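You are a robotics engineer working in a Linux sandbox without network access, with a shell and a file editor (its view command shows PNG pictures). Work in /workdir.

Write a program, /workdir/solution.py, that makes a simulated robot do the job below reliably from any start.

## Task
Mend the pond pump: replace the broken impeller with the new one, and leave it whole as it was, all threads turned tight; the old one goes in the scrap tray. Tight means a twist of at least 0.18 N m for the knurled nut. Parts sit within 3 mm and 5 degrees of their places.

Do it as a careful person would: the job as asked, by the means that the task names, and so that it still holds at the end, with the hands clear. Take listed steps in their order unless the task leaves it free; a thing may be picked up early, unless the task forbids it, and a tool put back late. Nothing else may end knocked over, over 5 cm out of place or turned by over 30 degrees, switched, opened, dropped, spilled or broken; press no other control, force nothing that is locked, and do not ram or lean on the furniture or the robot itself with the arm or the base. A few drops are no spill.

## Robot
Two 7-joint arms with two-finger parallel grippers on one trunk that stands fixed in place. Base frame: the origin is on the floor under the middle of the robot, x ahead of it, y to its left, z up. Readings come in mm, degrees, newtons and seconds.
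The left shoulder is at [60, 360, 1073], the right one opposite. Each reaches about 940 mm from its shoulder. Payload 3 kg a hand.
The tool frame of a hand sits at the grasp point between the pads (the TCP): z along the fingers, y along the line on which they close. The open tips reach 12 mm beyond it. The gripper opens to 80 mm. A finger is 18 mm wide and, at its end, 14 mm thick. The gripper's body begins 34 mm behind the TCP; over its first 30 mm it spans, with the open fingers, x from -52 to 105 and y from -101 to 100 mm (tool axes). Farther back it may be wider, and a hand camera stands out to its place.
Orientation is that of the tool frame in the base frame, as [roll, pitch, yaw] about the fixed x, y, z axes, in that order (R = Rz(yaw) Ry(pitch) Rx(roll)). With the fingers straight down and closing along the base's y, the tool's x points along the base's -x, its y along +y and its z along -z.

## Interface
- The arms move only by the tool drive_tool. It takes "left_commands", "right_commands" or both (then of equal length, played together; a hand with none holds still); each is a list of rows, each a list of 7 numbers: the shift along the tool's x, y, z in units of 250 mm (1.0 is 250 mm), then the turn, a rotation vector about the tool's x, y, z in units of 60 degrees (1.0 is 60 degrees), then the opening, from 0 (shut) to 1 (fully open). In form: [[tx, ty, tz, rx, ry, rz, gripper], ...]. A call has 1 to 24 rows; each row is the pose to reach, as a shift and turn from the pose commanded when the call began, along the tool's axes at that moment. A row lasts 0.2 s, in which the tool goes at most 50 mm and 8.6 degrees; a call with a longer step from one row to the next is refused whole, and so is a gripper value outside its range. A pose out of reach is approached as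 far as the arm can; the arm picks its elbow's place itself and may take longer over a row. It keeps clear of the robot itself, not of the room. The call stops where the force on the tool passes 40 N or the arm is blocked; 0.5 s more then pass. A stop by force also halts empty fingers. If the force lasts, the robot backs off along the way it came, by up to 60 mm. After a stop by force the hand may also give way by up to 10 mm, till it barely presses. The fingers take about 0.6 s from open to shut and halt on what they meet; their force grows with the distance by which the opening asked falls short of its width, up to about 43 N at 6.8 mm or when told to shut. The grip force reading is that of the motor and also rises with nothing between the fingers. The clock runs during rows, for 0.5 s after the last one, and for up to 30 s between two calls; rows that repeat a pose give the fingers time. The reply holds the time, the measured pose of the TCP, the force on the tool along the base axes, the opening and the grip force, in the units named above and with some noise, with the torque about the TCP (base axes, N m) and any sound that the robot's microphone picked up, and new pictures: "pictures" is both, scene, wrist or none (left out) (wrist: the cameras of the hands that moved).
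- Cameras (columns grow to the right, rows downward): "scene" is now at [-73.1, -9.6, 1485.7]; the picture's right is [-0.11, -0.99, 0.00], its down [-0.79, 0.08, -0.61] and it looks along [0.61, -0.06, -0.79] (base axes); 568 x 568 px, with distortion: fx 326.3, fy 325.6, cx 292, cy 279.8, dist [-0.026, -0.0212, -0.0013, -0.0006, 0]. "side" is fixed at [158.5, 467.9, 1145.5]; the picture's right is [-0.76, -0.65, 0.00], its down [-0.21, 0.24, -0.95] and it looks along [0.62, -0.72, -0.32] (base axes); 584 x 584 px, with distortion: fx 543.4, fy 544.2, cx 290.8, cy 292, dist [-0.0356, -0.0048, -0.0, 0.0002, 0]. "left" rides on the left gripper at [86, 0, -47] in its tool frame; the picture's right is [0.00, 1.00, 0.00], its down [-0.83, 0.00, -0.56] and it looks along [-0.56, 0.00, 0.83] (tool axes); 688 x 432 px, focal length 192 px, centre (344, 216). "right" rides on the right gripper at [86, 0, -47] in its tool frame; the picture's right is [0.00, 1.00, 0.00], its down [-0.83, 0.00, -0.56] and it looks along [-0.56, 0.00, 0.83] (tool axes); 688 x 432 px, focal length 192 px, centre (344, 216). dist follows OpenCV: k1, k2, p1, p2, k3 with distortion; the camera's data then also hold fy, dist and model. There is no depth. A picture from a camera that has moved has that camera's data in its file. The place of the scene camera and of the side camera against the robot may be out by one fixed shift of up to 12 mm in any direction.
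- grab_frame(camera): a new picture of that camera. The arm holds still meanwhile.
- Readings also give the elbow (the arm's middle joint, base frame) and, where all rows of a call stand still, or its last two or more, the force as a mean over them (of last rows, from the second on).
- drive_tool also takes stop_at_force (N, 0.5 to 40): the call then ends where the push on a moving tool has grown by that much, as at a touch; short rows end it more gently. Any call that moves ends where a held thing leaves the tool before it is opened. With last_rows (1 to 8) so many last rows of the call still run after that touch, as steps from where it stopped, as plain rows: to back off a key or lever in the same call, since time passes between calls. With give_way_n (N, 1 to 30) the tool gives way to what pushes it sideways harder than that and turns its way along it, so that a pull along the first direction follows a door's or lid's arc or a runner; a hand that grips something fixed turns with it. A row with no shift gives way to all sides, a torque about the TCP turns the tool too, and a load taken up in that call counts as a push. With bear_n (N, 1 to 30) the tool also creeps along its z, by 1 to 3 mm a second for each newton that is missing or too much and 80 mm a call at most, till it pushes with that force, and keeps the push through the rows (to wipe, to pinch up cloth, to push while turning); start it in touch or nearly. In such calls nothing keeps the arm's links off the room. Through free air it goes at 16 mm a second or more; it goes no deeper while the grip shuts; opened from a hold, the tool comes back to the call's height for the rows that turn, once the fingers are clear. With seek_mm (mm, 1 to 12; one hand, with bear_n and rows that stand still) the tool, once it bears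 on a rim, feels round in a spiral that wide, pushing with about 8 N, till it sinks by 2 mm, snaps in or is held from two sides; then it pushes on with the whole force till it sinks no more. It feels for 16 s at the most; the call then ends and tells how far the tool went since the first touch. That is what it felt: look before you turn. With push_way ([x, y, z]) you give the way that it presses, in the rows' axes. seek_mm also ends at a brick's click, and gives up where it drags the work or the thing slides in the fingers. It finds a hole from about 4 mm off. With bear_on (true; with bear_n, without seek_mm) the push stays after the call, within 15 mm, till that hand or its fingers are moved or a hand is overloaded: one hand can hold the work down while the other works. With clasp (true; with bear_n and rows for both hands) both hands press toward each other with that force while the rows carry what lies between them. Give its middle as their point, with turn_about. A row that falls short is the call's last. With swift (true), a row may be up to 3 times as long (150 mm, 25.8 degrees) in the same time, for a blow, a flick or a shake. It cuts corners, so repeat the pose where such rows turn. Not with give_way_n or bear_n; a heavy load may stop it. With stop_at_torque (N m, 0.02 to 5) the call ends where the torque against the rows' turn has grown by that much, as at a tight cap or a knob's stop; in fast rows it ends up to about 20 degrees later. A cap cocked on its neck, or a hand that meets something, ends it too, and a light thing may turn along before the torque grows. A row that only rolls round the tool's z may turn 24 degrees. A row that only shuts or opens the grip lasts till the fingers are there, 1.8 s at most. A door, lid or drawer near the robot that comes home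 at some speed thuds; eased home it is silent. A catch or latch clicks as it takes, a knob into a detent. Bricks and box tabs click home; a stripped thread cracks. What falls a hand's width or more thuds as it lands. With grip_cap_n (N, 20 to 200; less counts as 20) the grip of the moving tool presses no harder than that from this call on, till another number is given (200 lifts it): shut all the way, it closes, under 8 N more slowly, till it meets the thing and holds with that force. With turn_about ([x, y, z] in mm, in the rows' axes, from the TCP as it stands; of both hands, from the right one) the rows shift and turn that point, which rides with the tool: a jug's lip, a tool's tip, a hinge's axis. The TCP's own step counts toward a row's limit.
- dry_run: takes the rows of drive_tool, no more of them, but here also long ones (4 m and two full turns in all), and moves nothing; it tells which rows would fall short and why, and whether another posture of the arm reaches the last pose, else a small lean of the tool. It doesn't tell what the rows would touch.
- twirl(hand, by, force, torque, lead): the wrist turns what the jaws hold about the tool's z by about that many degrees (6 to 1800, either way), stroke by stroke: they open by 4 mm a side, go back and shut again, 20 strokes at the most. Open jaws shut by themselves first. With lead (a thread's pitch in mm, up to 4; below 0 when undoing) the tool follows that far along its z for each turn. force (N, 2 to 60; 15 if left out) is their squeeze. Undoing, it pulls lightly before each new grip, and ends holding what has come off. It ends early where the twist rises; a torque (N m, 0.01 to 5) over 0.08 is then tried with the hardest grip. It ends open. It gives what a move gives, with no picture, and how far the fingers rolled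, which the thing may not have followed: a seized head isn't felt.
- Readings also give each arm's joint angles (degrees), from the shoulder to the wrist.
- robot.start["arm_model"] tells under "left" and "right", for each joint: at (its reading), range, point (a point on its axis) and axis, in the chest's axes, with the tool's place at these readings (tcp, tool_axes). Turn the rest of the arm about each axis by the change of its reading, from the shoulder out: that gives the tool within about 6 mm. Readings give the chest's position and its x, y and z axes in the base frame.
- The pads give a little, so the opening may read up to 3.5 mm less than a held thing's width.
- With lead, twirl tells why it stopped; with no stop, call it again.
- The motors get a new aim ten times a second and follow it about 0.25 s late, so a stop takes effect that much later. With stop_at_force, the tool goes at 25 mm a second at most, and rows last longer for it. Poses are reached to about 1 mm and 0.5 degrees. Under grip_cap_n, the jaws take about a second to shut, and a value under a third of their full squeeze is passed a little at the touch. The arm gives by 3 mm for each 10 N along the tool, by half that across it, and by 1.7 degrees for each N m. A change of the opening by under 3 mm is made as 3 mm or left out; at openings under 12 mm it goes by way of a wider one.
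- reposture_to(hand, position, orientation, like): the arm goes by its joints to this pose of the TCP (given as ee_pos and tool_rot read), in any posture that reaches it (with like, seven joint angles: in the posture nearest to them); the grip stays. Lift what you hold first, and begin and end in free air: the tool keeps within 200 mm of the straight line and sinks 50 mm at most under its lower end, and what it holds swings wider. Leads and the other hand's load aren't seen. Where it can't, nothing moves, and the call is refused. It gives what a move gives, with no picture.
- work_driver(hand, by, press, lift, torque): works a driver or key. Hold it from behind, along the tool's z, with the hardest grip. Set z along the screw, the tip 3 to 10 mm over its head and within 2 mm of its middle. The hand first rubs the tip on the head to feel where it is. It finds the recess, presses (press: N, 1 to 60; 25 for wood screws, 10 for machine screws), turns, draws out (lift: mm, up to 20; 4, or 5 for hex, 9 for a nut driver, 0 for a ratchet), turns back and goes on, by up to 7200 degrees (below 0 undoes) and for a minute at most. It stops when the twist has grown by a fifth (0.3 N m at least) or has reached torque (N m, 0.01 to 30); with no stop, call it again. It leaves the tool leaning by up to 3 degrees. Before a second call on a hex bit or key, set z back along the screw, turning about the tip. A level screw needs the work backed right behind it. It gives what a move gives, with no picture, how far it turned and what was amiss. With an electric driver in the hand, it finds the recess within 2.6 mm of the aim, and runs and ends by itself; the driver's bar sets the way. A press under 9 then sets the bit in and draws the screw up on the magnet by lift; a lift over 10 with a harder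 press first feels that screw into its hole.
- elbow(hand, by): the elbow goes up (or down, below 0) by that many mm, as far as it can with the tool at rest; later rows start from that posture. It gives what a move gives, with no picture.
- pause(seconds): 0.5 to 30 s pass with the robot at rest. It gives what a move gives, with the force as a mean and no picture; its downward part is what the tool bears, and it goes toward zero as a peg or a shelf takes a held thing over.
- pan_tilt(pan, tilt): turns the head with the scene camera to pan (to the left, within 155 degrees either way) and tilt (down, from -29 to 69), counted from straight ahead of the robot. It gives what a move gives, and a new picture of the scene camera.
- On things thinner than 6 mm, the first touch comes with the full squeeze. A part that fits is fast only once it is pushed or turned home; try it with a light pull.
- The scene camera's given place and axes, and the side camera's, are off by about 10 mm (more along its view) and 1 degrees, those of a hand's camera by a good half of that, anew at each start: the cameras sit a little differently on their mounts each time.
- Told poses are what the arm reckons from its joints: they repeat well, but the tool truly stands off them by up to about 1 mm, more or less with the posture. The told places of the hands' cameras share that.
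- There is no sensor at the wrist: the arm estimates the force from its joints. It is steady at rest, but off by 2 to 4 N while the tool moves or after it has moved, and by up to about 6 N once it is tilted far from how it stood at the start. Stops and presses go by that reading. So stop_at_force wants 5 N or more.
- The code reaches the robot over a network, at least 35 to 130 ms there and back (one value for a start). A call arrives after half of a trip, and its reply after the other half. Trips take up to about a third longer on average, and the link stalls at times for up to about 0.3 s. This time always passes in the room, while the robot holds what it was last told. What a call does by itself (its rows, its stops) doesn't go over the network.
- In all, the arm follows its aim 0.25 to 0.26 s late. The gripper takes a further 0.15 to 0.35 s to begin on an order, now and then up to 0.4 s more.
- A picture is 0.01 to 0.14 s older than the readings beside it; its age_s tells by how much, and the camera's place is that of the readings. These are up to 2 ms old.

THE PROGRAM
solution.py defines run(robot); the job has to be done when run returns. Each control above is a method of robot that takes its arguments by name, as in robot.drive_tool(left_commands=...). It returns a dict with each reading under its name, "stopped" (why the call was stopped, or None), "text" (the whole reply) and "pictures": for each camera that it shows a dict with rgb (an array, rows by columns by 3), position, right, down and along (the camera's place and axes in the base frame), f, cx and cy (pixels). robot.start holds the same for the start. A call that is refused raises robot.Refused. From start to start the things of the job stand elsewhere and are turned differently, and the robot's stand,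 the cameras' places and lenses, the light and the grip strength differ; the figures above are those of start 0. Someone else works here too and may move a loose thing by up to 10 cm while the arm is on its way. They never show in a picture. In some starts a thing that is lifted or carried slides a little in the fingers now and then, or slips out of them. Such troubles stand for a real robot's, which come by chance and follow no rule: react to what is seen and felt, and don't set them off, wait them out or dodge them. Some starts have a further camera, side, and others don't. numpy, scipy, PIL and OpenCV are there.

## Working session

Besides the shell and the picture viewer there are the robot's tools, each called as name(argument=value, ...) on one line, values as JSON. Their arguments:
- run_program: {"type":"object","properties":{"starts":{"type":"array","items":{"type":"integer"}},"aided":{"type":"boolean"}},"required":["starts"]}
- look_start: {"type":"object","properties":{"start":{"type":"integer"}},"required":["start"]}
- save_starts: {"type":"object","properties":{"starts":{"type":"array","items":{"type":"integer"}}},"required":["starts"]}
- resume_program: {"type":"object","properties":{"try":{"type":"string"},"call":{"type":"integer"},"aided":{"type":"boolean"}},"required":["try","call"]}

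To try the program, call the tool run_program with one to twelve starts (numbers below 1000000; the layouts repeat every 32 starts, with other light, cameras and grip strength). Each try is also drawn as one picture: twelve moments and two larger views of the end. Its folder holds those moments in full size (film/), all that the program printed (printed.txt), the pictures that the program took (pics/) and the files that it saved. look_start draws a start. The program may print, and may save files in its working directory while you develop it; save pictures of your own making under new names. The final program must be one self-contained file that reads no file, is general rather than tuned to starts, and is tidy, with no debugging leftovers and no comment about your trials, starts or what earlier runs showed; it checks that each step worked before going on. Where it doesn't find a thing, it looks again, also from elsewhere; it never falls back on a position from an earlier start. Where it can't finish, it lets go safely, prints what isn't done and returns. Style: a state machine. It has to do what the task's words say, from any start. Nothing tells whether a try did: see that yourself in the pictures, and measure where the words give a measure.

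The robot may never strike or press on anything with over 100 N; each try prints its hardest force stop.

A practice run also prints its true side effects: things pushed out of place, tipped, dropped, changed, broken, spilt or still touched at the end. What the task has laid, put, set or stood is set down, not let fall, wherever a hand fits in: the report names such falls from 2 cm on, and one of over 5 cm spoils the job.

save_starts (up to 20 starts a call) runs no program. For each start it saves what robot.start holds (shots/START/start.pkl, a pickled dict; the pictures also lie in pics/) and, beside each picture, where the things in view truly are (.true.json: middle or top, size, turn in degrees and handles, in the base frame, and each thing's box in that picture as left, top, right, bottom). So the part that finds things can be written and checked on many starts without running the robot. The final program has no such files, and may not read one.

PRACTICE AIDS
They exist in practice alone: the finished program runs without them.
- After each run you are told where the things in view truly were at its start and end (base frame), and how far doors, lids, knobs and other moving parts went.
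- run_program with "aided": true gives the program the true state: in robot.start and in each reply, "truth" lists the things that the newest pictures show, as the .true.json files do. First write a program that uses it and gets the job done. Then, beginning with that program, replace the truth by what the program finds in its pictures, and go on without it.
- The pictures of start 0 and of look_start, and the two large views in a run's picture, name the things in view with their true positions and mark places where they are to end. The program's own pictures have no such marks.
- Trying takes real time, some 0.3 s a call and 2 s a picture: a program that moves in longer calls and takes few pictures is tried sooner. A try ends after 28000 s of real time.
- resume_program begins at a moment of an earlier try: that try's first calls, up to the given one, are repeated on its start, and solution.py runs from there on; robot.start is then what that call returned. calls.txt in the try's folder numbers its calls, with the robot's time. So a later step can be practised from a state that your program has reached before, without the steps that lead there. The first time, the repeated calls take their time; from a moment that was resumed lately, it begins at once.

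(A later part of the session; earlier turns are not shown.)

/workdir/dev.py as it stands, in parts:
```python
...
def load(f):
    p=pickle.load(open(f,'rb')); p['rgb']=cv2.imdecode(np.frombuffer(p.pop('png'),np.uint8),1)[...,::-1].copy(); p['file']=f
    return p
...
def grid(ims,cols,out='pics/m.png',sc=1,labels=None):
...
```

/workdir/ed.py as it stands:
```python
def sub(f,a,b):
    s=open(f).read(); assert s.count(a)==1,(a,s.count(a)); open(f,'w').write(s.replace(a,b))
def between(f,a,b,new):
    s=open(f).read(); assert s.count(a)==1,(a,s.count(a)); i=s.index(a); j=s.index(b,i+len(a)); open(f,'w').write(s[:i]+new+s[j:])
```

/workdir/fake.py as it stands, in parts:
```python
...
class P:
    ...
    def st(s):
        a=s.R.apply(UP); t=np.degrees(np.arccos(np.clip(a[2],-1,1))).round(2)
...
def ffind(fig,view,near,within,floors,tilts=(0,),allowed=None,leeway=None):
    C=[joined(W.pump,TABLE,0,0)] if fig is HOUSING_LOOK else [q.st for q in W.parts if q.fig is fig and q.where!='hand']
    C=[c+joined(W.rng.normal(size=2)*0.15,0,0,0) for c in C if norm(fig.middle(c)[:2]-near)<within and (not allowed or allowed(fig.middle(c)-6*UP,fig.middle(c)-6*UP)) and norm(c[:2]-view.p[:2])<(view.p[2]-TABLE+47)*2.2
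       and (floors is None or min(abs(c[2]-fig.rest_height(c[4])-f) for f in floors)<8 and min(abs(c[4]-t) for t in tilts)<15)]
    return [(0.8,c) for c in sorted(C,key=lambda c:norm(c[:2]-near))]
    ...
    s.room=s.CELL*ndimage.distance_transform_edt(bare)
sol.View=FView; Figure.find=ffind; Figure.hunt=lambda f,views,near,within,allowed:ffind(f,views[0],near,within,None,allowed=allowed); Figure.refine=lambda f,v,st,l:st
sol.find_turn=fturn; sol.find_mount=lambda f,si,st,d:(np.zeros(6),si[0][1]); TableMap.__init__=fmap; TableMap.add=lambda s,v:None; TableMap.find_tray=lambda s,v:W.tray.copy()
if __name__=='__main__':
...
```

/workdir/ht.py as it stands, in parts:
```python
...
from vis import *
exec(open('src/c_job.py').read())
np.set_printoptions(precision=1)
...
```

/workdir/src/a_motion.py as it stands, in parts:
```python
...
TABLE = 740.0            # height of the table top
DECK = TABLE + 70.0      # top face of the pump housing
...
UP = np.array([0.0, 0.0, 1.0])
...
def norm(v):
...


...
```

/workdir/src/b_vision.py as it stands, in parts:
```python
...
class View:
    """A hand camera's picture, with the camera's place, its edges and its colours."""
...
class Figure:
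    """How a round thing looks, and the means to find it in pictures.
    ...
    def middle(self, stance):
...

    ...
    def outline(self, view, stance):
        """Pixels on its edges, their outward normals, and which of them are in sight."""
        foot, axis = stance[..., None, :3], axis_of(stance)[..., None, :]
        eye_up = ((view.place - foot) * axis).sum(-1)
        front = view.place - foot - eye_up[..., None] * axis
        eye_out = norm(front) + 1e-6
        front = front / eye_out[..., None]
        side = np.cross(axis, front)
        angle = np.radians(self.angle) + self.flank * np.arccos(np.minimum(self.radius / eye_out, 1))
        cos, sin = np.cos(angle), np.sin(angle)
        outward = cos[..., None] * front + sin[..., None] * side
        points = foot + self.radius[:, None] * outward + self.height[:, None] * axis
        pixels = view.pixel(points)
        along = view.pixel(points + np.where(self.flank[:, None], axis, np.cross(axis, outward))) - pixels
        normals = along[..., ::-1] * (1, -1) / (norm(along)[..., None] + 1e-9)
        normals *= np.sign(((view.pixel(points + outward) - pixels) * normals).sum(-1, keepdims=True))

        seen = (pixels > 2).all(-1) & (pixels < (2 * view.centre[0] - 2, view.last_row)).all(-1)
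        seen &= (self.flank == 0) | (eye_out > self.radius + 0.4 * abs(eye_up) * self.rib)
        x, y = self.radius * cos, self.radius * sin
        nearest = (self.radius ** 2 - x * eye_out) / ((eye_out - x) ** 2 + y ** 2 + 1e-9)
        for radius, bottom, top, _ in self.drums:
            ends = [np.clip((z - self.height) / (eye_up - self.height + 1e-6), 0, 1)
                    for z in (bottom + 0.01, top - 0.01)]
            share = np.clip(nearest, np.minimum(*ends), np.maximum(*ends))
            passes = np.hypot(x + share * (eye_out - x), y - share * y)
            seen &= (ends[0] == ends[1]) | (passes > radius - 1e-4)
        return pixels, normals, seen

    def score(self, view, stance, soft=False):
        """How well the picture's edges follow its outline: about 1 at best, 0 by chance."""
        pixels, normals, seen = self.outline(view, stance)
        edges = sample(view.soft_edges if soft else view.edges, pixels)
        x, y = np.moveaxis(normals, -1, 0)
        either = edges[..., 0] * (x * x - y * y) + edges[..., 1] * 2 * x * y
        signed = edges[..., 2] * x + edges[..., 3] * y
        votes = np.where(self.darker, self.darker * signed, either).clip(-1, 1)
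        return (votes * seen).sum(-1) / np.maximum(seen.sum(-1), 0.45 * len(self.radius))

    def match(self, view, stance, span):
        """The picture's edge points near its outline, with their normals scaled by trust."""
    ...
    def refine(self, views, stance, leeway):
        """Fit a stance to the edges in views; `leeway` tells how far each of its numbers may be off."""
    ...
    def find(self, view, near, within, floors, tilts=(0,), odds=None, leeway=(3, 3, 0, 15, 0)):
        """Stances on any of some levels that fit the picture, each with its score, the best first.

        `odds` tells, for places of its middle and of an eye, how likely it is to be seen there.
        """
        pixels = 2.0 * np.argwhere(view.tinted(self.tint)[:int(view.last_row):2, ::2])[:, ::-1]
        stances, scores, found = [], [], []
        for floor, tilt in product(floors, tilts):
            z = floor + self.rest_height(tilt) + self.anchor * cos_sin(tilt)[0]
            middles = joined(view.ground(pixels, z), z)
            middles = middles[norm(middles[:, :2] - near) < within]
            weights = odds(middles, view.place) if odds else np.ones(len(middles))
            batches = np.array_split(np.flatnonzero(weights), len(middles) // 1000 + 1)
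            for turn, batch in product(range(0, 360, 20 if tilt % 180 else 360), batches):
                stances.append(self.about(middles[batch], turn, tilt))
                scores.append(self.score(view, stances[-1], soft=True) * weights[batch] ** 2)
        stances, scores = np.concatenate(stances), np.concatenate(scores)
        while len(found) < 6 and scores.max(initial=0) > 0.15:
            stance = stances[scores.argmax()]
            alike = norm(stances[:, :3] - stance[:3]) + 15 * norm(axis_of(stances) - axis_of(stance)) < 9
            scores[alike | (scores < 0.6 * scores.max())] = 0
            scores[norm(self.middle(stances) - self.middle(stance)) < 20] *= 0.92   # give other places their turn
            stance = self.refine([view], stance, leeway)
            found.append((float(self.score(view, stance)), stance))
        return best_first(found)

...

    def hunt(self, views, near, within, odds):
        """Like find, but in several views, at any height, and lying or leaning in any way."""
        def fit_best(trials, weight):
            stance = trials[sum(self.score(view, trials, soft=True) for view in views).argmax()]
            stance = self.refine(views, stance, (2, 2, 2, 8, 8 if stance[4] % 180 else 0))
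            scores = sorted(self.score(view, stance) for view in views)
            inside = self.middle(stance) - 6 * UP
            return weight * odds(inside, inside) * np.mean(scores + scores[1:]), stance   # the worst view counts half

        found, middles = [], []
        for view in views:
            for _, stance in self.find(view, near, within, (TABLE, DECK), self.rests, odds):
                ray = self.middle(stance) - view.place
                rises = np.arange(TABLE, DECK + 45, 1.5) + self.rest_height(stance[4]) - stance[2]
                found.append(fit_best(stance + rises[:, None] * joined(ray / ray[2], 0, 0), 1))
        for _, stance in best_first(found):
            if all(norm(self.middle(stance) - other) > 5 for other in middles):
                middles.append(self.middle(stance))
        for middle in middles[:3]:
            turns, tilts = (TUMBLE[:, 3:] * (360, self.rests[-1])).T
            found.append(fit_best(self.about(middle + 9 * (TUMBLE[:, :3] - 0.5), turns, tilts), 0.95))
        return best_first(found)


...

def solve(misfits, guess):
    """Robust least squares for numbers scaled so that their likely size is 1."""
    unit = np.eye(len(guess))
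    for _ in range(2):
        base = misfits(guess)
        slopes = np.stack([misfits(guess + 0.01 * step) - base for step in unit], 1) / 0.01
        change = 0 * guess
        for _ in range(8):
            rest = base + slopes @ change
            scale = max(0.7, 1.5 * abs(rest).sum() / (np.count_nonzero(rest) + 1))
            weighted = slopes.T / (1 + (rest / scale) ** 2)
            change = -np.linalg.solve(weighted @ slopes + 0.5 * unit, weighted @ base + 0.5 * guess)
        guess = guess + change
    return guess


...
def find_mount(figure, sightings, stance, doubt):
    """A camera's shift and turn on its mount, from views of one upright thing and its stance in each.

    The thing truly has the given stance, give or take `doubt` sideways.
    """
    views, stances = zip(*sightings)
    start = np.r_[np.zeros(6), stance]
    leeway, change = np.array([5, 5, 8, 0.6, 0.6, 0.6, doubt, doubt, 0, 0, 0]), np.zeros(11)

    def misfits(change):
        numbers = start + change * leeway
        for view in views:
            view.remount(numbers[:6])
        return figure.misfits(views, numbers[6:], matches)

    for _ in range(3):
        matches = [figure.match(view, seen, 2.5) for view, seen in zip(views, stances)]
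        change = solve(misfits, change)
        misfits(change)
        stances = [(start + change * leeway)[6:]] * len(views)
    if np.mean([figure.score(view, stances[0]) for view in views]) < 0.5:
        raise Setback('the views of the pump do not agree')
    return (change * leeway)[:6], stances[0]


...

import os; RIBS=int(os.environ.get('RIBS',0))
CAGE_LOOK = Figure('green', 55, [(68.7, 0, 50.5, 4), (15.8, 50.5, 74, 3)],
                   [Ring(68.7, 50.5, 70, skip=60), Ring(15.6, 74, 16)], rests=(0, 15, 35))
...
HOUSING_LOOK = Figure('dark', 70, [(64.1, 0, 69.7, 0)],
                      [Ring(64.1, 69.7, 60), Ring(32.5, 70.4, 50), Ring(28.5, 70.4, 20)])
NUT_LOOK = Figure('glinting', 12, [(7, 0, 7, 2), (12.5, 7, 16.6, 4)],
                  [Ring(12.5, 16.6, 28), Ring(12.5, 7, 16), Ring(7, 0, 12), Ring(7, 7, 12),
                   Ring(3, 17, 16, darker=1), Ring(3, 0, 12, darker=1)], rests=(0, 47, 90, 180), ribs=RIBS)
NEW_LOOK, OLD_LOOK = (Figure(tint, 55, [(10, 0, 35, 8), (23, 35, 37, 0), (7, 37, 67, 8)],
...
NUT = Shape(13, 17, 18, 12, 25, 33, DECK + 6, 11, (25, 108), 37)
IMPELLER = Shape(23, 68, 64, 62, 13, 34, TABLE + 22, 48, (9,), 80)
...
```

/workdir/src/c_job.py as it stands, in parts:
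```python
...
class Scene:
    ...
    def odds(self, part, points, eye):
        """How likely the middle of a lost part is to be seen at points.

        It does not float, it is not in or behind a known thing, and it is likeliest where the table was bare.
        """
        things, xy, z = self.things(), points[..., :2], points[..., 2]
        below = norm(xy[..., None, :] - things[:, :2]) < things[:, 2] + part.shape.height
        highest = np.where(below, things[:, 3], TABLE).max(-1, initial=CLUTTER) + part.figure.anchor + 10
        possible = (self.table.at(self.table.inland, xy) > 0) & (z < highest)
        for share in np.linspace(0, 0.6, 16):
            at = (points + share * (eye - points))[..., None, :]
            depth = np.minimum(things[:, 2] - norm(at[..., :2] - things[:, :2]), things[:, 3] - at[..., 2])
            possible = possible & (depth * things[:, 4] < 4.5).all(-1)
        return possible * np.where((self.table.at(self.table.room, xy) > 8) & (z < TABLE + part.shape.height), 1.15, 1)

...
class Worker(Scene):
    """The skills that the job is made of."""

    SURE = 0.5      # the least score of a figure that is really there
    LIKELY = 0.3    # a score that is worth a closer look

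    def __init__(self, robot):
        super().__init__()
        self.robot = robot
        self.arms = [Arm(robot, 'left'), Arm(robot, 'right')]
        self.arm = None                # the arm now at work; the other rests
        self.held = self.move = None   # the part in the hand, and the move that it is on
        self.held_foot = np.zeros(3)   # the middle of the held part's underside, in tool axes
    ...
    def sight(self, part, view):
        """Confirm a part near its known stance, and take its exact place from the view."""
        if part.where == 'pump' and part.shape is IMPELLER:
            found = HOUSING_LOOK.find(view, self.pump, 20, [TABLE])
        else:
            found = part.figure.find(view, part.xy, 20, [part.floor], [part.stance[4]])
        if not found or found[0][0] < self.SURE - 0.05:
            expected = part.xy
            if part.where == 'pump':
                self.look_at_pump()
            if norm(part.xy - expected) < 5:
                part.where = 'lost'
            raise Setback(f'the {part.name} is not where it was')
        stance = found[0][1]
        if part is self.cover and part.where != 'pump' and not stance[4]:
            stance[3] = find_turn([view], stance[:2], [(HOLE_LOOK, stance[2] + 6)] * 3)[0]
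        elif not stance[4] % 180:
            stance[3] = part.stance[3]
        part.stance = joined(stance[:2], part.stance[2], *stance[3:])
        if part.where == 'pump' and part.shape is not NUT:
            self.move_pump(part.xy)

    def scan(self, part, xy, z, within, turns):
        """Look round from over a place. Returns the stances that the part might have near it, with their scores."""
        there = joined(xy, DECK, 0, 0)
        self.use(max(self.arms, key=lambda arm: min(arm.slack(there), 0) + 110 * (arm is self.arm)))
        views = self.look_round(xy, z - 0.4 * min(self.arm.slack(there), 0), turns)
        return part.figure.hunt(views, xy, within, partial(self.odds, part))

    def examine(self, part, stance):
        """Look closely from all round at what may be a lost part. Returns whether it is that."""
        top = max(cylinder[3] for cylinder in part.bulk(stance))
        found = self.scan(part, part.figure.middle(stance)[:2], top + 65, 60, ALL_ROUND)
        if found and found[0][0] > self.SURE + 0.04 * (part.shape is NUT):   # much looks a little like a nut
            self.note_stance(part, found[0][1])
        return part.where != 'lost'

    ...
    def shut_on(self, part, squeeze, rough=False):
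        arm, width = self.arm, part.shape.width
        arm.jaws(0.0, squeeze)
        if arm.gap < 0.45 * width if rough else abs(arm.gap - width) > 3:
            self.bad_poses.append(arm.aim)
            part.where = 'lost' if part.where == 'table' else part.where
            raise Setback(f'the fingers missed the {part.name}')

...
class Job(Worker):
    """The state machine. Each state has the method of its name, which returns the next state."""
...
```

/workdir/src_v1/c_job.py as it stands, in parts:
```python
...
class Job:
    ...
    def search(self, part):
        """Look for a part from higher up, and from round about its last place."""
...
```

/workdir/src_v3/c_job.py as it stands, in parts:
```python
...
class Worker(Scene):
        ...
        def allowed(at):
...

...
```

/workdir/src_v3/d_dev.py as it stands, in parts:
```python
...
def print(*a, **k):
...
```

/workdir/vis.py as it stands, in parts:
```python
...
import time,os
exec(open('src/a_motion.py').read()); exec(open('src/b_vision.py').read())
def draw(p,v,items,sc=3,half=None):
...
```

View /workdir/pics/m.png

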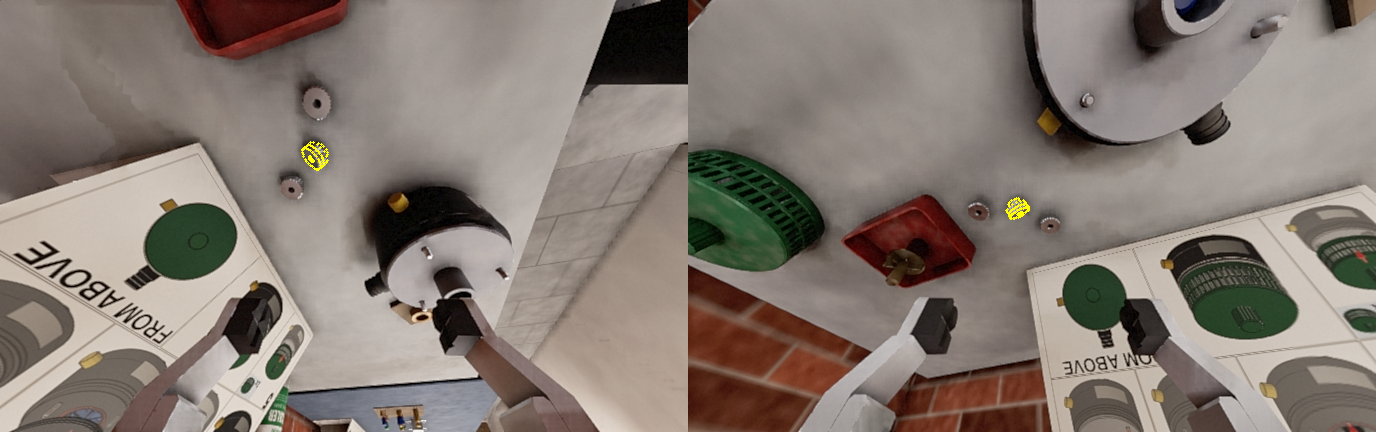

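```bash
cd /workdir && cat > /tmp/e.py <<'EOF'
import sys; sys.path.insert(0,'.')
from ed import *
A,B,C='src/a_motion.py','src/b_vision.py','src/c_job.py'
sub(C,'''        for share in np.linspace(0, 0.6, 16):
''','''        for twin in self.parts:
            if twin.figure is part.figure and twin.where != 'lost':
                possible = possible & (norm(xy - twin.xy) > 16)
        for share in np.linspace(0, 0.6, 16):
''')
sub(B,"scores < 0.6 * scores.max()","scores < 0.5 * scores.max()")
EOF
python3 /tmp/e.py; for r in 0 12; do RIBS=$r OMP_NUM_THREADS=1 python3 ht.py "t=='glinting' and 'start127' in d and g[0] in (48,50,74,76,97)" | cut -c1-150; done
python3 - <<'EOF'
import pickle,collections
H=pickle.load(open('data/hunts.pkl','rb')); print(collections.Counter((d[5:],len(g)) for d,g,t in H if t=='glinting'))
EOF
(for r in 12 0; do RIBS=$r OMP_NUM_THREADS=1 python3 ht.py "t=='glinting' and not ('start74' in d and g[0]>120) and not ('start82' in d and g[0]>85)" > /tmp/r$r.txt; done; echo done > /tmp/rdone) > /dev/null 2>&1 &
```

```text
022_start127 48x2 glint 21s 0.60 [ 770.8 -255.1 752.2] t42 | err 6.2 t47 next 0.45
022_start127 50x2 glint 16s 0.55 [ 707.1 -110.2 819.3] t45 | err 178.0 t47 next 0.52 BAD [772.5, -261, 751]
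022_start127 74x2 glint 20s 0.55 [ 773.8 -255.8 747.1] t35 | err 6.6 t47 next 0.46
022_start127 76x2 glint 17s 0.54 [ 708. -110.1 820.3] t46 | err 178.1 t47 next 0.44 BAD [772.5, -261, 751]
022_start127 97x2 glint 15s 0.67 [ 772.6 -260.3 754.1] t44 | err 3.2 t47 next 0.42
022_start127 48x2 glint 23s 0.65 [ 773.5 -260.4 750.1] t50 | err 1.5 t47 next 0.47
022_start127 50x2 glint 18s 0.57 [ 771.8 -259.9 753.4] t50 | err 2.8 t47 next 0.51
022_start127 74x2 glint 22s 0.65 [ 771.8 -261.2 753.8] t49 | err 2.9 t47 next 0.37
022_start127 76x2 glint 18s 0.58 [ 772.9 -261. 750.2] t50 | err 0.9 t47 next 0.52
022_start127 97x2 glint 16s 0.63 [ 772.5 -261.8 752.5] t44 | err 1.7 t47 next 0.42
Counter({('020_start39', 3): 25, ('021_start82', 2): 21, ('020_start39', 2): 20, ('021_start82', 3): 14, ('022_start127', 2): 12, ('022_start127', 3): 12, ('021_start74', 3): 9, ('021_start74', 2): 8, ('021_start83', 3): 6, ('020_start46', 3): 4, ('020_start51', 3): 4, ('021_start75', 3): 4, ('020_start25', 3): 3, ('020_start40', 2): 3, ('020_start40', 3): 3, ('020_start46', 2): 3, ('020_start51', 2): 3, ('021_start66', 3): 3, ('021_start81', 3): 3, ('021_start83', 2): 3, ('020_start13', 3): 2, ('020_start25', 2): 2, ('020_start58', 3): 2, ('020_start62', 3): 2, ('021_start66', 2): 2, ('021_start72', 3): 2, ('021_start75', 2): 2, ('021_start78', 3): 2, ('021_start81', 2): 2, ('021_start91', 3): 2, ('020_start13', 2): 1, ('020_start43', 2): 1, ('020_start43', 3): 1, ('020_start53', 2): 1, ('020_start53', 3): 1, ('020_start58', 2): 1, ('020_start62', 2): 1, ('021_start72', 2): 1, ('021_start76', 2): 1, ('021_start76', 3): 1, ('021_start78', 2): 1, ('021_start84', 2): 1, ('021_start84', 3): 1, ('021_start86', 2): 1, ('021_start86', 3): 1, ('021_start91', 2): 1})
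```

```bash
cd /workdir && for i in $(seq 57); do [ -f /tmp/rdone ] && break; sleep 10; done; ls -la /tmp/r12.txt /tmp/r0.txt
```

```text
-rw-r--r-- 1 agent agent 0 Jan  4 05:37 /tmp/r12.txt
ls: cannot access '/tmp/r0.txt': No such file or directory
```

```bash
cd /workdir && while [ ! -f /tmp/rdone ]; do sleep 10; done; wc -l /tmp/r12.txt /tmp/r0.txt
```

```text
Still running in the background as job /tmp/bash_jobs.1000/198e4fed650c (pid 8702).
```

```bash
cd /workdir && cat > hc.py <<'EOF'
import re,sys,numpy as np
np.set_printoptions(precision=2,suppress=True,linewidth=200)
for f in sys.argv[1:]:
    L=open(f).read().splitlines(); print('==',f,len(L))
    T=[];N=[];E=[]
    for l in L:
        m=re.match(r'(\S+) (\d+)x(\d) (\w+) (\d+)s ([\d.]+) \[.*?\] t(\d+) \| (.*)',l)
        if 'BAD' in l: print(l[:140]); continue
        if m and m.group(3)=='3':
            if 'no truth' in l: N.append(float(m.group(6)))
            else: T.append(float(m.group(6))); E.append(abs(int(m.group(7))-int(re.search(r' t(\d+) next',l).group(1))))
    print('true',np.sort(T)[:12],np.median(T)); print('no truth',np.sort(N)); print('tilt err',np.sort(E)[-10:])
EOF
python3 hc.py /tmp/r0.txt /tmp/r12.txt; grep 'x3.*no truth' /tmp/r12.txt | awk '$5>0.44'
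```

```text
== /tmp/r0.txt 168
020_start39 98x2 glint 15s 0.47 [712.1 -77.8 822.3] t16 | err 182.2 t134 next 0.44 BAD [728.0, -246.0, 754.0]
020_start39 104x3 glint 7s 0.31 [ 751.4 -293.5 746.3] t57 | err 53.5 t134 next 0.24 BAD [728.0, -246.0, 754.0]
020_start39 142x2 glint 16s 0.50 [784.6 -25.9 794.2] t90 | err 230.8 t134 next 0.43 BAD [728.0, -246.0, 754.0]
020_start53 19x2 glint 15s 0.52 [754.1 289.9 777.2] t40 | err 82.6 t90 next 0.47 BAD [716.0, 238.0, 829.0]
020_start53 21x3 glint 11s 0.39 [716. 195.3 823.9] t76 | err 43.0 t90 next 0.31 BAD [716.0, 238.0, 829.0]
022_start127 50x2 glint 17s 0.55 [ 707.1 -110.2 819.3] t45 | err 178.0 t47 next 0.52 BAD [772.5, -261, 751]
022_start127 76x2 glint 16s 0.54 [ 708. -110.1 820.3] t46 | err 178.1 t47 next 0.44 BAD [772.5, -261, 751]
true [0.61 0.62 0.64 0.65 0.65 0.67 0.67 0.67 0.67 0.68 0.7  0.7 ] 0.85
no truth [0.24 0.26 0.27 0.28 0.28 0.29 0.3  0.31 0.33 0.33 0.35 0.41 0.43 0.45 0.45 0.47 0.49 0.5  0.73 0.75 0.75 0.79 0.92]
tilt err [2 2 3 3 4 4 4 5 7 7]
== /tmp/r12.txt 168
020_start39 104x3 glint 8s 0.28 [ 751.4 -293.6 746.4] t57 | err 53.6 t134 next 0.22 BAD [728.0, -246.0, 754.0]
020_start39 142x2 glint 18s 0.41 [794.4 -1.6 761.4] t43 | err 253.4 t134 next 0.35 BAD [728.0, -246.0, 754.0]
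020_start53 19x2 glint 17s 0.54 [764.5 299.2 760. ] t45 | err 104.2 t90 next 0.53 BAD [716.0, 238.0, 829.0]
020_start53 21x3 glint 12s 0.36 [717.3 198.7 820.1] t45 | err 40.3 t90 next 0.35 BAD [716.0, 238.0, 829.0]
021_start74 108x2 glint 19s 0.57 [748.8 61.4 790.4] t31 | err 149.6 t50 next 0.56 BAD [629.0, -19.0, 751.0]
021_start82 64x2 glint 23s 0.56 [770.5 223.8 768.3] t32 | err 103.7 t49 next 0.49 BAD [712.0, 140.0, 751.0]
021_start82 69x2 glint 18s 0.58 [772.9 221.8 764.6] t47 | err 102.9 t49 next 0.45 BAD [712.0, 140.0, 751.0]
021_start82 81x2 glint 18s 0.59 [772.8 222. 764.1] t45 | err 102.9 t49 next 0.59 BAD [712.0, 140.0, 751.0]
true [0.54 0.54 0.57 0.57 0.58 0.59 0.59 0.61 0.61 0.61 0.61 0.62] 0.75
no truth [0.19 0.28 0.28 0.28 0.29 0.3  0.3  0.3  0.32 0.33 0.34 0.38 0.39 0.39 0.43 0.43 0.43 0.46 0.62 0.64 0.64 0.67 0.77]
tilt err [2 3 3 4 4 4 4 6 7 7]
020_start39 131x3 glint 13s 0.46 [830.6 283.2 768.9] t23 | no truth
020_start39 154x3 glint 7s 0.64 [ 641.2 -300. 749.1] t180 | no truth
020_start39 158x3 glint 7s 0.62 [ 624.5 -291. 749.7] t180 | no truth
020_start39 170x3 glint 7s 0.64 [ 650.7 -280.7 749.5] t180 | no truth
021_start74 29x3 glint 8s 0.67 [594.6 184.1 749.3] t180 | no truth
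022_start127 114x3 glint 8s 0.77 [ 609.6 -274.7 748.7] t0 | no truth
```

```bash
cd /workdir && cat > /tmp/e.py <<'EOF'
import sys; sys.path.insert(0,'.')
from ed import *
A,B,C='src/a_motion.py','src/b_vision.py','src/c_job.py'
sub(B,"0.4 * abs(eye_up) * self.rib","1.3 * abs(eye_up) * self.rib")
sub(B,"0.45 * len(self.radius))","0.45 * np.sum(~self.rib))")
sub(C,'''        if part.where == 'pump' and part.shape is IMPELLER:
            found = HOUSING_LOOK.find(view, self.pump, 20, [TABLE])
        else:
''','''        lying = part.stance[4] % 180
        if part.where == 'pump' and part.shape is IMPELLER:
            found = HOUSING_LOOK.find(view, self.pump, 20, [TABLE])
        elif lying:   # one view alone may mistake the way that it points
            stance = part.figure.refine([view], part.stance, (3, 3, 0, 10, 0))
            found = [(part.figure.score(view, stance), stance)]
        else:
''')
sub(C,"if not found or found[0][0] < self.SURE - 0.05:","if not found or found[0][0] < (self.LIKELY if lying else self.SURE - 0.05):")
EOF
python3 /tmp/e.py; rm /tmp/rdone; RIBS=12 OMP_NUM_THREADS=1 python3 ht.py "t=='glinting' and not ('start74' in d and g[0]>120) and not ('start82' in d and g[0]>85)" > /tmp/r12b.txt; python3 hc.py /tmp/r12b.txt;  grep 'x3.*no truth' /tmp/r12b.txt | awk '$5>0.44'
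```

```text
Still running in the background as job /tmp/bash_jobs.1000/c62d6aabce84 (pid 9307).
```

```bash
cat /tmp/bash_jobs.1000/c62d6aabce84/stdout
```

```text
== /tmp/r12b.txt 168
020_start39 95x3 glint 10s 0.55 [ 726. -247.1 755.3] t143 | err 2.6 t134 next 0.00 BAD [728.0, -246.0, 754.0]
020_start39 104x3 glint 8s 0.31 [ 751.4 -293.5 746.3] t57 | err 53.5 t134 next 0.25 BAD [728.0, -246.0, 754.0]
020_start53 19x2 glint 18s 0.52 [754.1 289.9 777.2] t40 | err 82.6 t90 next 0.50 BAD [716.0, 238.0, 829.0]
020_start53 21x3 glint 12s 0.40 [718.1 227.6 823.9] t74 | err 11.8 t90 next 0.27 BAD [716.0, 238.0, 829.0]
022_start127 50x2 glint 17s 0.55 [ 707.1 -110.2 819.3] t45 | err 178.0 t47 next 0.52 BAD [772.5, -261, 751]
true [0.61 0.61 0.62 0.63 0.64 0.68 0.68 0.68 0.7  0.7  0.7  0.7 ] 0.86
no truth [0.19 0.25 0.26 0.27 0.27 0.28 0.29 0.31 0.32 0.33 0.35 0.41 0.43 0.44 0.45 0.46 0.47 0.5  0.73 0.75 0.75 0.79 0.92]
tilt err [2 2 3 3 3 4 4 7 7 7]
020_start39 80x3 glint 11s 0.45 [795.7 -14.6 781.7] t51 | no truth
020_start39 90x3 glint 13s 0.46 [833. 287.9 761.3] t18 | no truth
020_start39 131x3 glint 13s 0.47 [836.8 294.2 752.9] t29 | no truth
020_start39 154x3 glint 8s 0.75 [ 641.3 -300. 749.2] t180 | no truth
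020_start39 158x3 glint 7s 0.73 [ 624.5 -291. 749.6] t180 | no truth
020_start39 170x3 glint 8s 0.75 [ 650.7 -280.7 749.5] t180 | no truth
021_start74 29x3 glint 8s 0.79 [594.6 184.1 749.3] t180 | no truth
022_start127 57x3 glint 12s 0.50 [767.3 78.4 749.8] t0 | no truth
022_start127 114x3 glint 8s 0.92 [ 609.6 -274.7 748.7] t0 | no truth
```

```bash
cd /workdir && cat > /tmp/e.py <<'EOF'
import sys; sys.path.insert(0,'.')
from ed import *
A,B,C='src/a_motion.py','src/b_vision.py','src/c_job.py'
sub(B,"import os; RIBS=int(os.environ.get('RIBS',0))\n","")
sub(B,"ribs=RIBS","ribs=12")
EOF
python3 /tmp/e.py; cat > st.py <<'EOF'
"""re-run stored sightings"""
import re,glob
from ht import *
def cases():
    for d in sorted(glob.glob('data/02[0-9]_start*')):
        n=None
        for l in open(d+'/log.txt'):
            m=re.match(r' +pic (\d+)',l)
            if m: n=int(m.group(1))
            if '= sight' in l: yield d,n,np.array(l.split('[')[1].strip(']\n ').split(),float)
def one(d,n,old):
    p=load(f'{d}/v{n:03d}.pkl'); j=Job(R); st=p['state']
    for q,v in zip(j.parts,st['parts']): vars(q).update(v)
    vars(j).update(st['job']); part=min(j.parts,key=lambda q:norm(q.stance[:3]-old[:3])+5*abs(q.stance[2]-old[2])); S=[]
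    sc=Figure.score
    def score(f,v,s,soft=False):
        o=sc(f,v,s,soft)
        if s.ndim==1: S.append(float(o))
        return o
    Figure.score=score; j.look_at_pump=lambda:None; key=(part.name,part.where,int(part.stance[4]>0)+int(part.stance[4]==180))
    try: j.sight(part,View(p,p['mount']))
    except Setback: pass
    Figure.score=sc
    return key,max(S,default=0),norm(part.stance[:2]-old[:2]),d,n
if __name__=='__main__':
    from multiprocessing import Pool
    cv2.setNumThreads(1); np.set_printoptions(precision=2)
    with Pool(2) as pool: Rr=pool.starmap(one,list(cases()),4)
    for k in sorted({r[0] for r in Rr}):
        X=[r for r in Rr if r[0]==k]; print(k,len(X),'low',np.sort([r[1] for r in X])[:4],'shift',np.sort([r[2] for r in X])[-5:],min(X,key=lambda r:r[1])[3:])
EOF
time OMP_NUM_THREADS=1 python3 st.py
cat > /tmp/v.py <<'EOF'
import sys; sys.path.insert(0,'.')
import ht
from ct import *
f0=Figure.find
def f(*a,**k):
    o=f0(*a,**k); print(o[:2]); return o
Figure.find=f
c=[c for c in cases() if c[0]=='data/020_start25'][0]
print(c,one(*c,(8,-8,-30)))
EOF
python3 /tmp/v.py
```

```text
('broken impeller', 'pump', 0) 37 low [0.77 0.8  0.8  0.81] shift [0.06 0.06 0.06 0.06 0.06] ('data/020_start13', 24)
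('broken impeller', 'table', 0) 23 low [0.61 0.62 0.65 0.67] shift [0.06 0.06 0.06 0.06 0.06] ('data/021_start83', 37)
('broken impeller', 'table', 1) 8 low [0.51 0.54 0.68 0.71] shift [0.09 0.09 0.1  0.2  1.85] ('data/021_start84', 52)
('knurled nut', 'pump', 0) 198 low [0.5  0.51 0.56 0.58] shift [0.06 0.06 0.07 0.07 0.07] ('data/021_start81', 88)
('knurled nut', 'table', 0) 134 low [0.47 0.5  0.51 0.52] shift [0.06 0.06 0.06 0.07 0.07] ('data/021_start91', 81)
('knurled nut', 'table', 1) 14 low [0.15 0.2  0.36 0.4 ] shift [17.94 25.27 26.8  27.59 28.81] ('data/022_start127', 109)
('knurled nut', 'table', 2) 9 low [0.4  0.41 0.59 0.79] shift [0.04 0.05 0.1  1.89 2.25] ('data/020_start39', 186)
('new impeller', 'table', 0) 60 low [0.57 0.57 0.58 0.6 ] shift [0.06 0.06 0.06 0.06 0.07] ('data/021_start86', 43)
('new impeller', 'table', 1) 15 low [0.51 0.51 0.51 0.56] shift [0.22 0.45 0.63 0.93 5.26] ('data/021_start78', 55)
('pump cover', 'pump', 0) 64 low [0.63 0.64 0.66 0.67] shift [0.06 0.06 0.06 0.07 0.07] ('data/022_start116', 25)
('pump cover', 'table', 0) 42 low [0.57 0.73 0.75 0.76] shift [0.05 0.05 0.06 0.06 0.07] ('data/020_start33', 29)
('pump cover', 'table', 1) 3 low [0.8  0.84 0.92] shift [0.03 0.04 0.04] ('data/021_start72', 57)
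('strainer cage', 'pump', 0) 36 low [0.77 0.79 0.8  0.81] shift [0.06 0.06 0.06 0.06 0.07] ('data/022_start127', 15)
('strainer cage', 'table', 0) 36 low [0.8  0.81 0.82 0.83] shift [0.05 0.05 0.05 0.05 0.05] ('data/021_start72', 91)
('strainer cage', 'table', 1) 2 low [0.82 0.83] shift [0.01 0.08] ('data/021_start86', 26)
[(0.9197137090249435, array([746.65, 336.09, 781.62,   0.  ,   0.  ])), (0.9143829707559743, array([746.72, 335.98, 781.48,   0.  ,   0.  ]))]
[(0.9203021627623593, array([744.93, 331.67, 781.96,   0.  ,   0.  ])), (0.9202232984427394, array([744.91, 331.67, 781.99,   0.  ,   0.  ]))]
[(0.8831747078215884, array([737.16, 362.84, 782.51,   0.  ,   0.  ])), (0.8797492261800192, array([737.19, 362.86, 782.5 ,   0.  ,   0.  ]))]
[(0.8882763665294523, array([732.95, 319.91, 781.51,   0.  ,   0.  ])), (0.8807728923265862, array([732.84, 320.06, 781.59,   0.  ,   0.  ]))]
[(0.8676679577224127, array([697.61, 344.93, 781.81,   0.  ,   0.  ])), (0.8664475660433354, array([697.58, 344.91, 781.78,   0.  ,   0.  ]))]
('data/020_start25', [4, 5, 6, 7, 8], [3.64, 1.71, -2.01, 0.06, 0.01, -0.01]) data/020_start25 4 (8, -8, -30) [-1.22 13.92  3.33  3.77  0.33 -0.09] 8s BAD
real	0m58.844s
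user	1m49.487s
sys	0m4.257s
```

```bash
cd /workdir && cat > /tmp/e.py <<'EOF'
import sys; sys.path.insert(0,'.')
from ed import *
A,B,C='src/a_motion.py','src/b_vision.py','src/c_job.py'
sub(B,"def solve(misfits, guess):","def solve(misfits, guess, rounds=2):")
sub(B,"    for _ in range(2):\n        base","    for _ in range(rounds):\n        base")
sub(B,"change = solve(misfits, change)\n","change = solve(misfits, change, rounds=5)\n")
between(C,"        lying = part.stance[4] % 180\n","            expected = part.xy\n",'''        if part.where == 'pump' and part.shape is IMPELLER:
            found = HOUSING_LOOK.find(view, self.pump, 20, [TABLE])
        elif part.stance[4] % 180:   # one view alone may mistake the way that it points
            stance = part.figure.refine([view], part.stance, (3, 3, 0, 10, 0))
            found = [(part.figure.score(view, stance), stance)]
        else:
            found = part.figure.find(view, part.xy, 20, [part.floor], [part.stance[4]])
        found = [stance for score, stance in found
                 if score > min(self.LIKELY + 0.02 * norm(stance[:2] - part.stance[:2]), self.SURE)]
        if not found:
''')
sub(C,"        stance = found[0][1]\n        if part is self.cover","        stance = found[0]\n        if part is self.cover")
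EOF
python3 /tmp/e.py; python3 /tmp/v.py | tail -1
cat > /tmp/v.py <<'EOF'
import sys; sys.path.insert(0,'.')
from st import *
C=list(cases()); Rr=[one(*c)+(c[2],) for c in C if c[2][2] in (740,816) or 816<c[2][2]<823]
X=sorted([r for r in Rr if r[0][0]=='knurled nut'],key=lambda r:r[1])[:8]; I=[]
for r in X:
    p=load(f'{r[3]}/v{r[4]:03d}.pkl'); T=[t['centre'] for t in p['truth'] or [] if t['name']=='knurled nut' and norm(np.array(t['centre'][:2])-r[5][:2])<9]
    print(round(r[1],2),r[3:],T); I.append(draw(p,View(p,p['mount']),[(NUT_LOOK,r[5])],5))
grid(I,4)
EOF
python3 /tmp/v.py
```

```text
('data/020_start25', [4, 5, 6, 7, 8], [3.64, 1.71, -2.01, 0.06, 0.01, -0.01]) data/020_start25 4 (8, -8, -30) [-0.02  0.08  0.    0.03  0.01 -0.01] 8s 
0.47 ('data/021_start91', 81, array([ 709.1, -136.9,  740. ,    0. ,    0. ])) [[709.0, -138.0, 748.0]]
0.5 ('data/020_start25', 54, array([683.8, 419.3, 740. ,   0. ,   0. ])) [[686.0, 417.0, 748.0]]
0.5 ('data/021_start81', 88, array([ 735.6,   59.9,  822.1, -145.7,    0. ])) [[736.0, 60.0, 830.0]]
0.51 ('data/021_start81', 74, array([682.9, 131.3, 822.1,   0. ,   0. ])) [[683.0, 131.0, 830.0]]
0.56 ('data/022_start125', 24, array([651.9, -55.9, 816. , -13.6,   0. ])) []
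0.58 ('data/022_start127', 22, array([ 713.5, -148.7,  816. ,   42. ,    0. ])) []
0.59 ('data/020_start58', 70, array([825.5, 362.9, 740. , -22. ,   0. ])) [[826.0, 364.0, 748.0]]
0.59 ('data/021_start72', 32, array([742.6, -35.7, 816. , -59.2,   0. ])) [[742.0, -35.0, 824.0]]
```

View /workdir/pics/m.png

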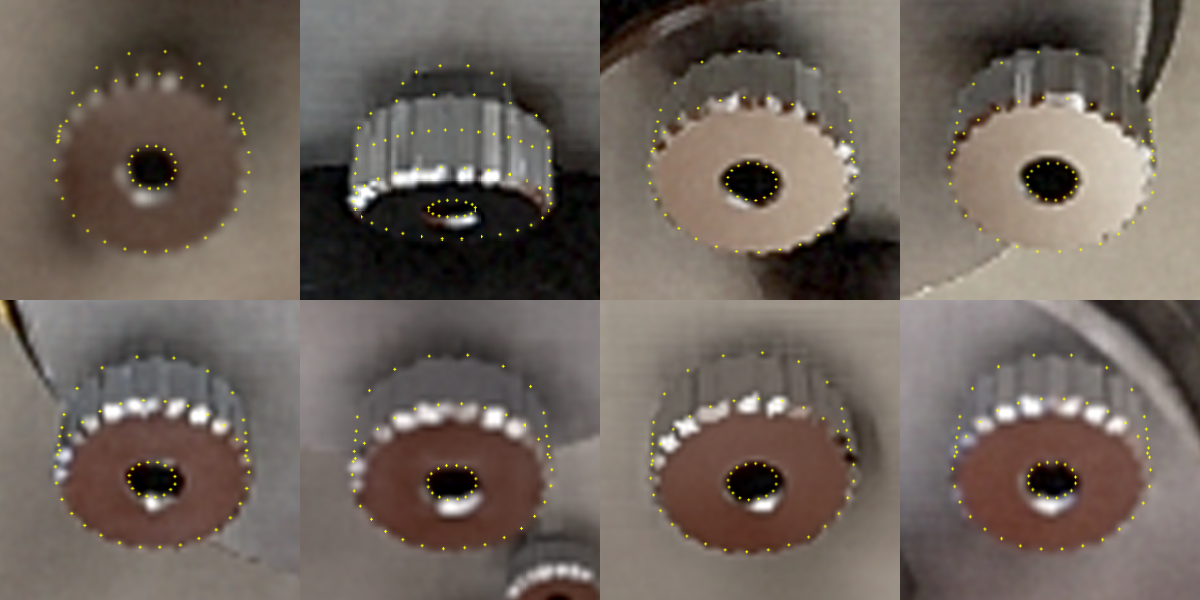

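```bash
cd /workdir && cat > /tmp/e.py <<'EOF'
import sys; sys.path.insert(0,'.')
from ed import *
A,B,C='src/a_motion.py','src/b_vision.py','src/c_job.py'
sub(C,'''        if not found:
            expected = part.xy
''','''        if not found:
            self.bad_poses.append(self.arm.aim)
            expected = part.xy
''')
sub(C,'''        if arm.gap < 0.45 * width if rough else abs(arm.gap - width) > 3:
            self.bad_poses.append(arm.aim)
            part.where = 'lost' if part.where == 'table' else part.where
''','''        empty = arm.gap < 0.45 * width
        if empty or not rough and abs(arm.gap - width) > 3:
            self.bad_poses.append(arm.aim)
            if empty or part.where == 'table':
                part.where = 'lost'
''')
sub('fake.py',"allowed(fig.middle(c)-6*UP,fig.middle(c)-6*UP)","allowed(fig.middle(c)-6*UP,fig.middle(c)-6*UP)>0")
EOF
python3 /tmp/e.py; ./ff.sh 0 32 0 | tail -6;  (time OMP_NUM_THREADS=1 python3 ht.py "t!='glinting' and len(g)==3 and d<'data/022' and not ('start84' in d and g[0]>52)" > /tmp/h3.txt) 2>&1 | grep real; python3 hc.py /tmp/h3.txt; grep 'x3.*no truth' /tmp/h3.txt | awk '$5>0.4'
```

```text
        File "/tmp/sol.py", line 385, in outline
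          eye_up = ((view.place - foot) * axis).sum(-1)
                     ^^^^^^^^^^
      AttributeError: 'FView' object has no attribute 'place'
      
31 OK
Still running in the background as job /tmp/bash_jobs.1000/b0d619966210 (pid 9603).
```

```bash
cd /workdir && python3 - <<'EOF'
from ed import *
sub('fake.py',"sol.find_turn=fturn;","""def fnear(f,st): return [q.st for q in W.parts if q.fig is f and q.where!='hand' and norm(q.st[:3]-st[:3])<6]
Figure.score=lambda f,v,st:0.8*bool(fnear(f,st)); Figure.refine=lambda f,v,st,l:(fnear(f,st)+[st])[0] if st[4] else st
sol.find_turn=fturn;""")
EOF
sleep 120; cat /tmp/bash_jobs.1000/b0d619966210/stdout | tail -22
```

```text
        File "/tmp/sol.py", line 385, in outline
          eye_up = ((view.place - foot) * axis).sum(-1)
                     ^^^^^^^^^^
      AttributeError: 'FView' object has no attribute 'place'
      
31 OK
real	8m23.362s
== /tmp/h3.txt 105
021_start66 29x3 brown 6s 0.25 [778.5 196. 833.6] t122 | err 59.7 t0 next 0.23 BAD [747.0, 162.0, 796.0]
021_start66 35x3 brown 9s 0.41 [743.7 162.9 806.4] t50 | err 10.9 t0 next 0.32 BAD [747.0, 162.0, 796.0]
021_start75 32x3 brown 9s 0.33 [728.8 166.3 837.2] t125 | err 41.7 t0 next 0.32 BAD [726.0, 161.0, 796.0]
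021_start76 35x3 brown 8s 0.31 [ 724.1 -105.5 812.2] t25 | err 17.9 t0 next 0.27 BAD [723.0, -98.0, 796.0]
true [0.59 0.59 0.6  0.6  0.6  0.61 0.63 0.64 0.64 0.64 0.66 0.66] 0.75
no truth [0.24 0.24 0.25 0.25 0.31 0.31 0.32 0.38 0.41 0.46 0.68 0.69 0.83]
tilt err [1 1 1 1 1 1 1 1 2 2]
021_start74 54x3 brown 10s 0.68 [ 705.7 -180.1 803.2] t0 | no truth
021_start74 66x3 blue 7s 0.69 [766. 240.6 764.2] t91 | no truth
021_start74 70x3 blue 7s 0.83 [633.5 549.6 774. ] t0 | no truth
021_start75 40x3 brown 16s 0.41 [756.8 456.2 757. ] t139 | no truth
021_start75 45x3 brown 15s 0.46 [754.2 469.8 758.8] t146 | no truth
```

```bash
cd /workdir && cat > /tmp/e.py <<'EOF'
import sys; sys.path.insert(0,'.')
from ed import *
A,B,C='src/a_motion.py','src/b_vision.py','src/c_job.py'
sub(B,"def hunt(self, views, near, within, odds):","def hunt(self, views, near, within, floors, odds):")
sub(B,"within, (TABLE, DECK), self.rests, odds)","within, floors, self.rests, odds)")
sub(B,"Like find, but in several views, at any height, and","Like find, but in several views, also between the levels, and")
sub(C,"within, partial(self.odds, part))","within, {TABLE, DECK, part.shape.seat}, partial(self.odds, part))")
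sub('fake.py',"lambda f,views,near,within,allowed:","lambda f,views,near,within,floors,allowed:")
EOF
python3 /tmp/e.py; OMP_NUM_THREADS=1 python3 ht.py "t=='brown' and d[5:] in ('021_start66','021_start75','021_start76','020_start33','021_start83')" | cut -c1-150
```

```text
020_start33 34x2 brown 6s 0.35 [666.9 68.3 772.5] t126 | no truth
020_start33 36x3 brown 7s 0.31 [652.6 136.6 841.1] t129 | no truth
020_start33 39x3 brown 6s 0.31 [640.6 136.3 822.6] t57 | no truth
020_start33 42x2 brown 5s 0.43 [552.3 -74.4 824.8] t130 | no truth
020_start33 44x3 brown 11s 0.89 [ 613.7 -177. 762.4] t70 | err 1.4 t70 next 0.31
020_start33 54x2 brown 9s 0.79 [685.1 -61.8 761.4] t69 | err 0.5 t70 next 0.47
020_start33 56x3 brown 10s 0.85 [685.5 -61.9 761.3] t70 | err 0.6 t70 next 0.34
021_start66 27x2 brown 14s 0.59 [746.4 162.4 796.7] t0 | err 0.9 t0 next 0.45
021_start66 29x3 brown 6s 0.25 [778.5 196. 833.6] t122 | err 59.7 t0 next 0.23 BAD [747.0, 162.0, 796.0]
021_start66 32x3 brown 21s 0.37 [724.2 298. 760.4] t135 | no truth
021_start66 35x3 brown 9s 0.59 [746.8 162.2 796.8] t0 | err 0.9 t0 next 0.32
021_start66 38x2 brown 12s 0.52 [745.7 162.8 797.1] t0 | err 1.9 t0 next 0.43
021_start66 40x3 brown 8s 0.63 [746.9 162.2 796.2] t0 | err 0.3 t0 next 0.29
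021_start75 30x2 brown 6s 0.62 [725.8 160.8 797. ] t0 | err 1.0 t0 next 0.57
021_start75 32x3 brown 9s 0.60 [726. 160.4 797. ] t0 | err 1.1 t0 next 0.33
021_start75 35x2 brown 6s 0.54 [726. 160.4 796.5] t0 | err 0.8 t0 next 0.45
021_start75 37x3 brown 4s 0.25 [544.1 -49.6 843. ] t51 | no truth
021_start75 40x3 brown 23s 0.41 [756.8 456.2 757. ] t139 | no truth
021_start75 43x2 brown 10s 0.63 [763.3 474.5 755.3] t143 | no truth
021_start75 45x3 brown 20s 0.45 [765.2 459. 762.2] t128 | no truth
021_start75 48x2 brown 9s 0.48 [ 670.3 -118.9 764.7] t135 | no truth
021_start75 50x3 brown 11s 0.63 [726. 160.4 797.5] t0 | err 1.6 t0 next 0.27
021_start76 33x2 brown 10s 0.61 [723.6 -98.7 795.6] t0 | err 1.0 t0 next 0.54
021_start76 35x3 brown 8s 0.59 [723.6 -98.4 795.3] t0 | err 1.0 t0 next 0.30
021_start76 38x3 brown 7s 0.32 [ 721.6 -254.8 788.2] t130 | no truth
021_start76 41x3 brown 9s 0.63 [723.1 -98.5 795.9] t0 | err 0.5 t0 next 0.29
021_start83 32x2 brown 7s 0.44 [698.3 68.2 837.2] t124 | err 15.1 t0 next 0.39 BAD [710.0, 62.0, 830.0]
021_start83 34x3 brown 8s 0.59 [710.3 62.3 830.7] t0 | err 0.8 t0 next 0.29
021_start83 38x2 brown 8s 0.86 [693.1 -96. 761.9] t71 | err 1.3 t70 next 0.37
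021_start83 40x3 brown 9s 0.91 [692.7 -95.5 762.8] t71 | err 1.9 t70 next 0.32
```

```bash
cd /workdir && cat > /tmp/e.py <<'EOF'
import sys; sys.path.insert(0,'.')
from ed import *
A,B,C='src/a_motion.py','src/b_vision.py','src/c_job.py'
sub(C,"self.SURE + 0.04 * (part.shape is NUT):   # much looks a little like a nut","self.PROVEN:")
sub(C,'''    SURE = 0.5      # the least score of a figure that is really there
''','''    PROVEN = 0.54   # the least score of a figure that may lie anywhere, in any way
    SURE = 0.5      # the least score of one that stands about where it should
''')
EOF
python3 /tmp/e.py; ./ff.sh 0 32 0 | tail -3; ./ff.sh 32 64 0.2 | grep 'FAIL\|OK$' | cut -c1-200;  cat src/[a-d]_*.py > solution.py
```

```text
      hand hits board @new_in.install.set_aside.pick.reach_round.creep
      hand hits board @new_in.install.set_aside.pick.shut_on.jaws
32 OK
45 FAIL 249 calls 66 pics 538s cpu 8
56 FAIL 263 calls 84 pics 579s cpu 9
60 FAIL 323 calls 143 pics 730s cpu 8
29 OK
```

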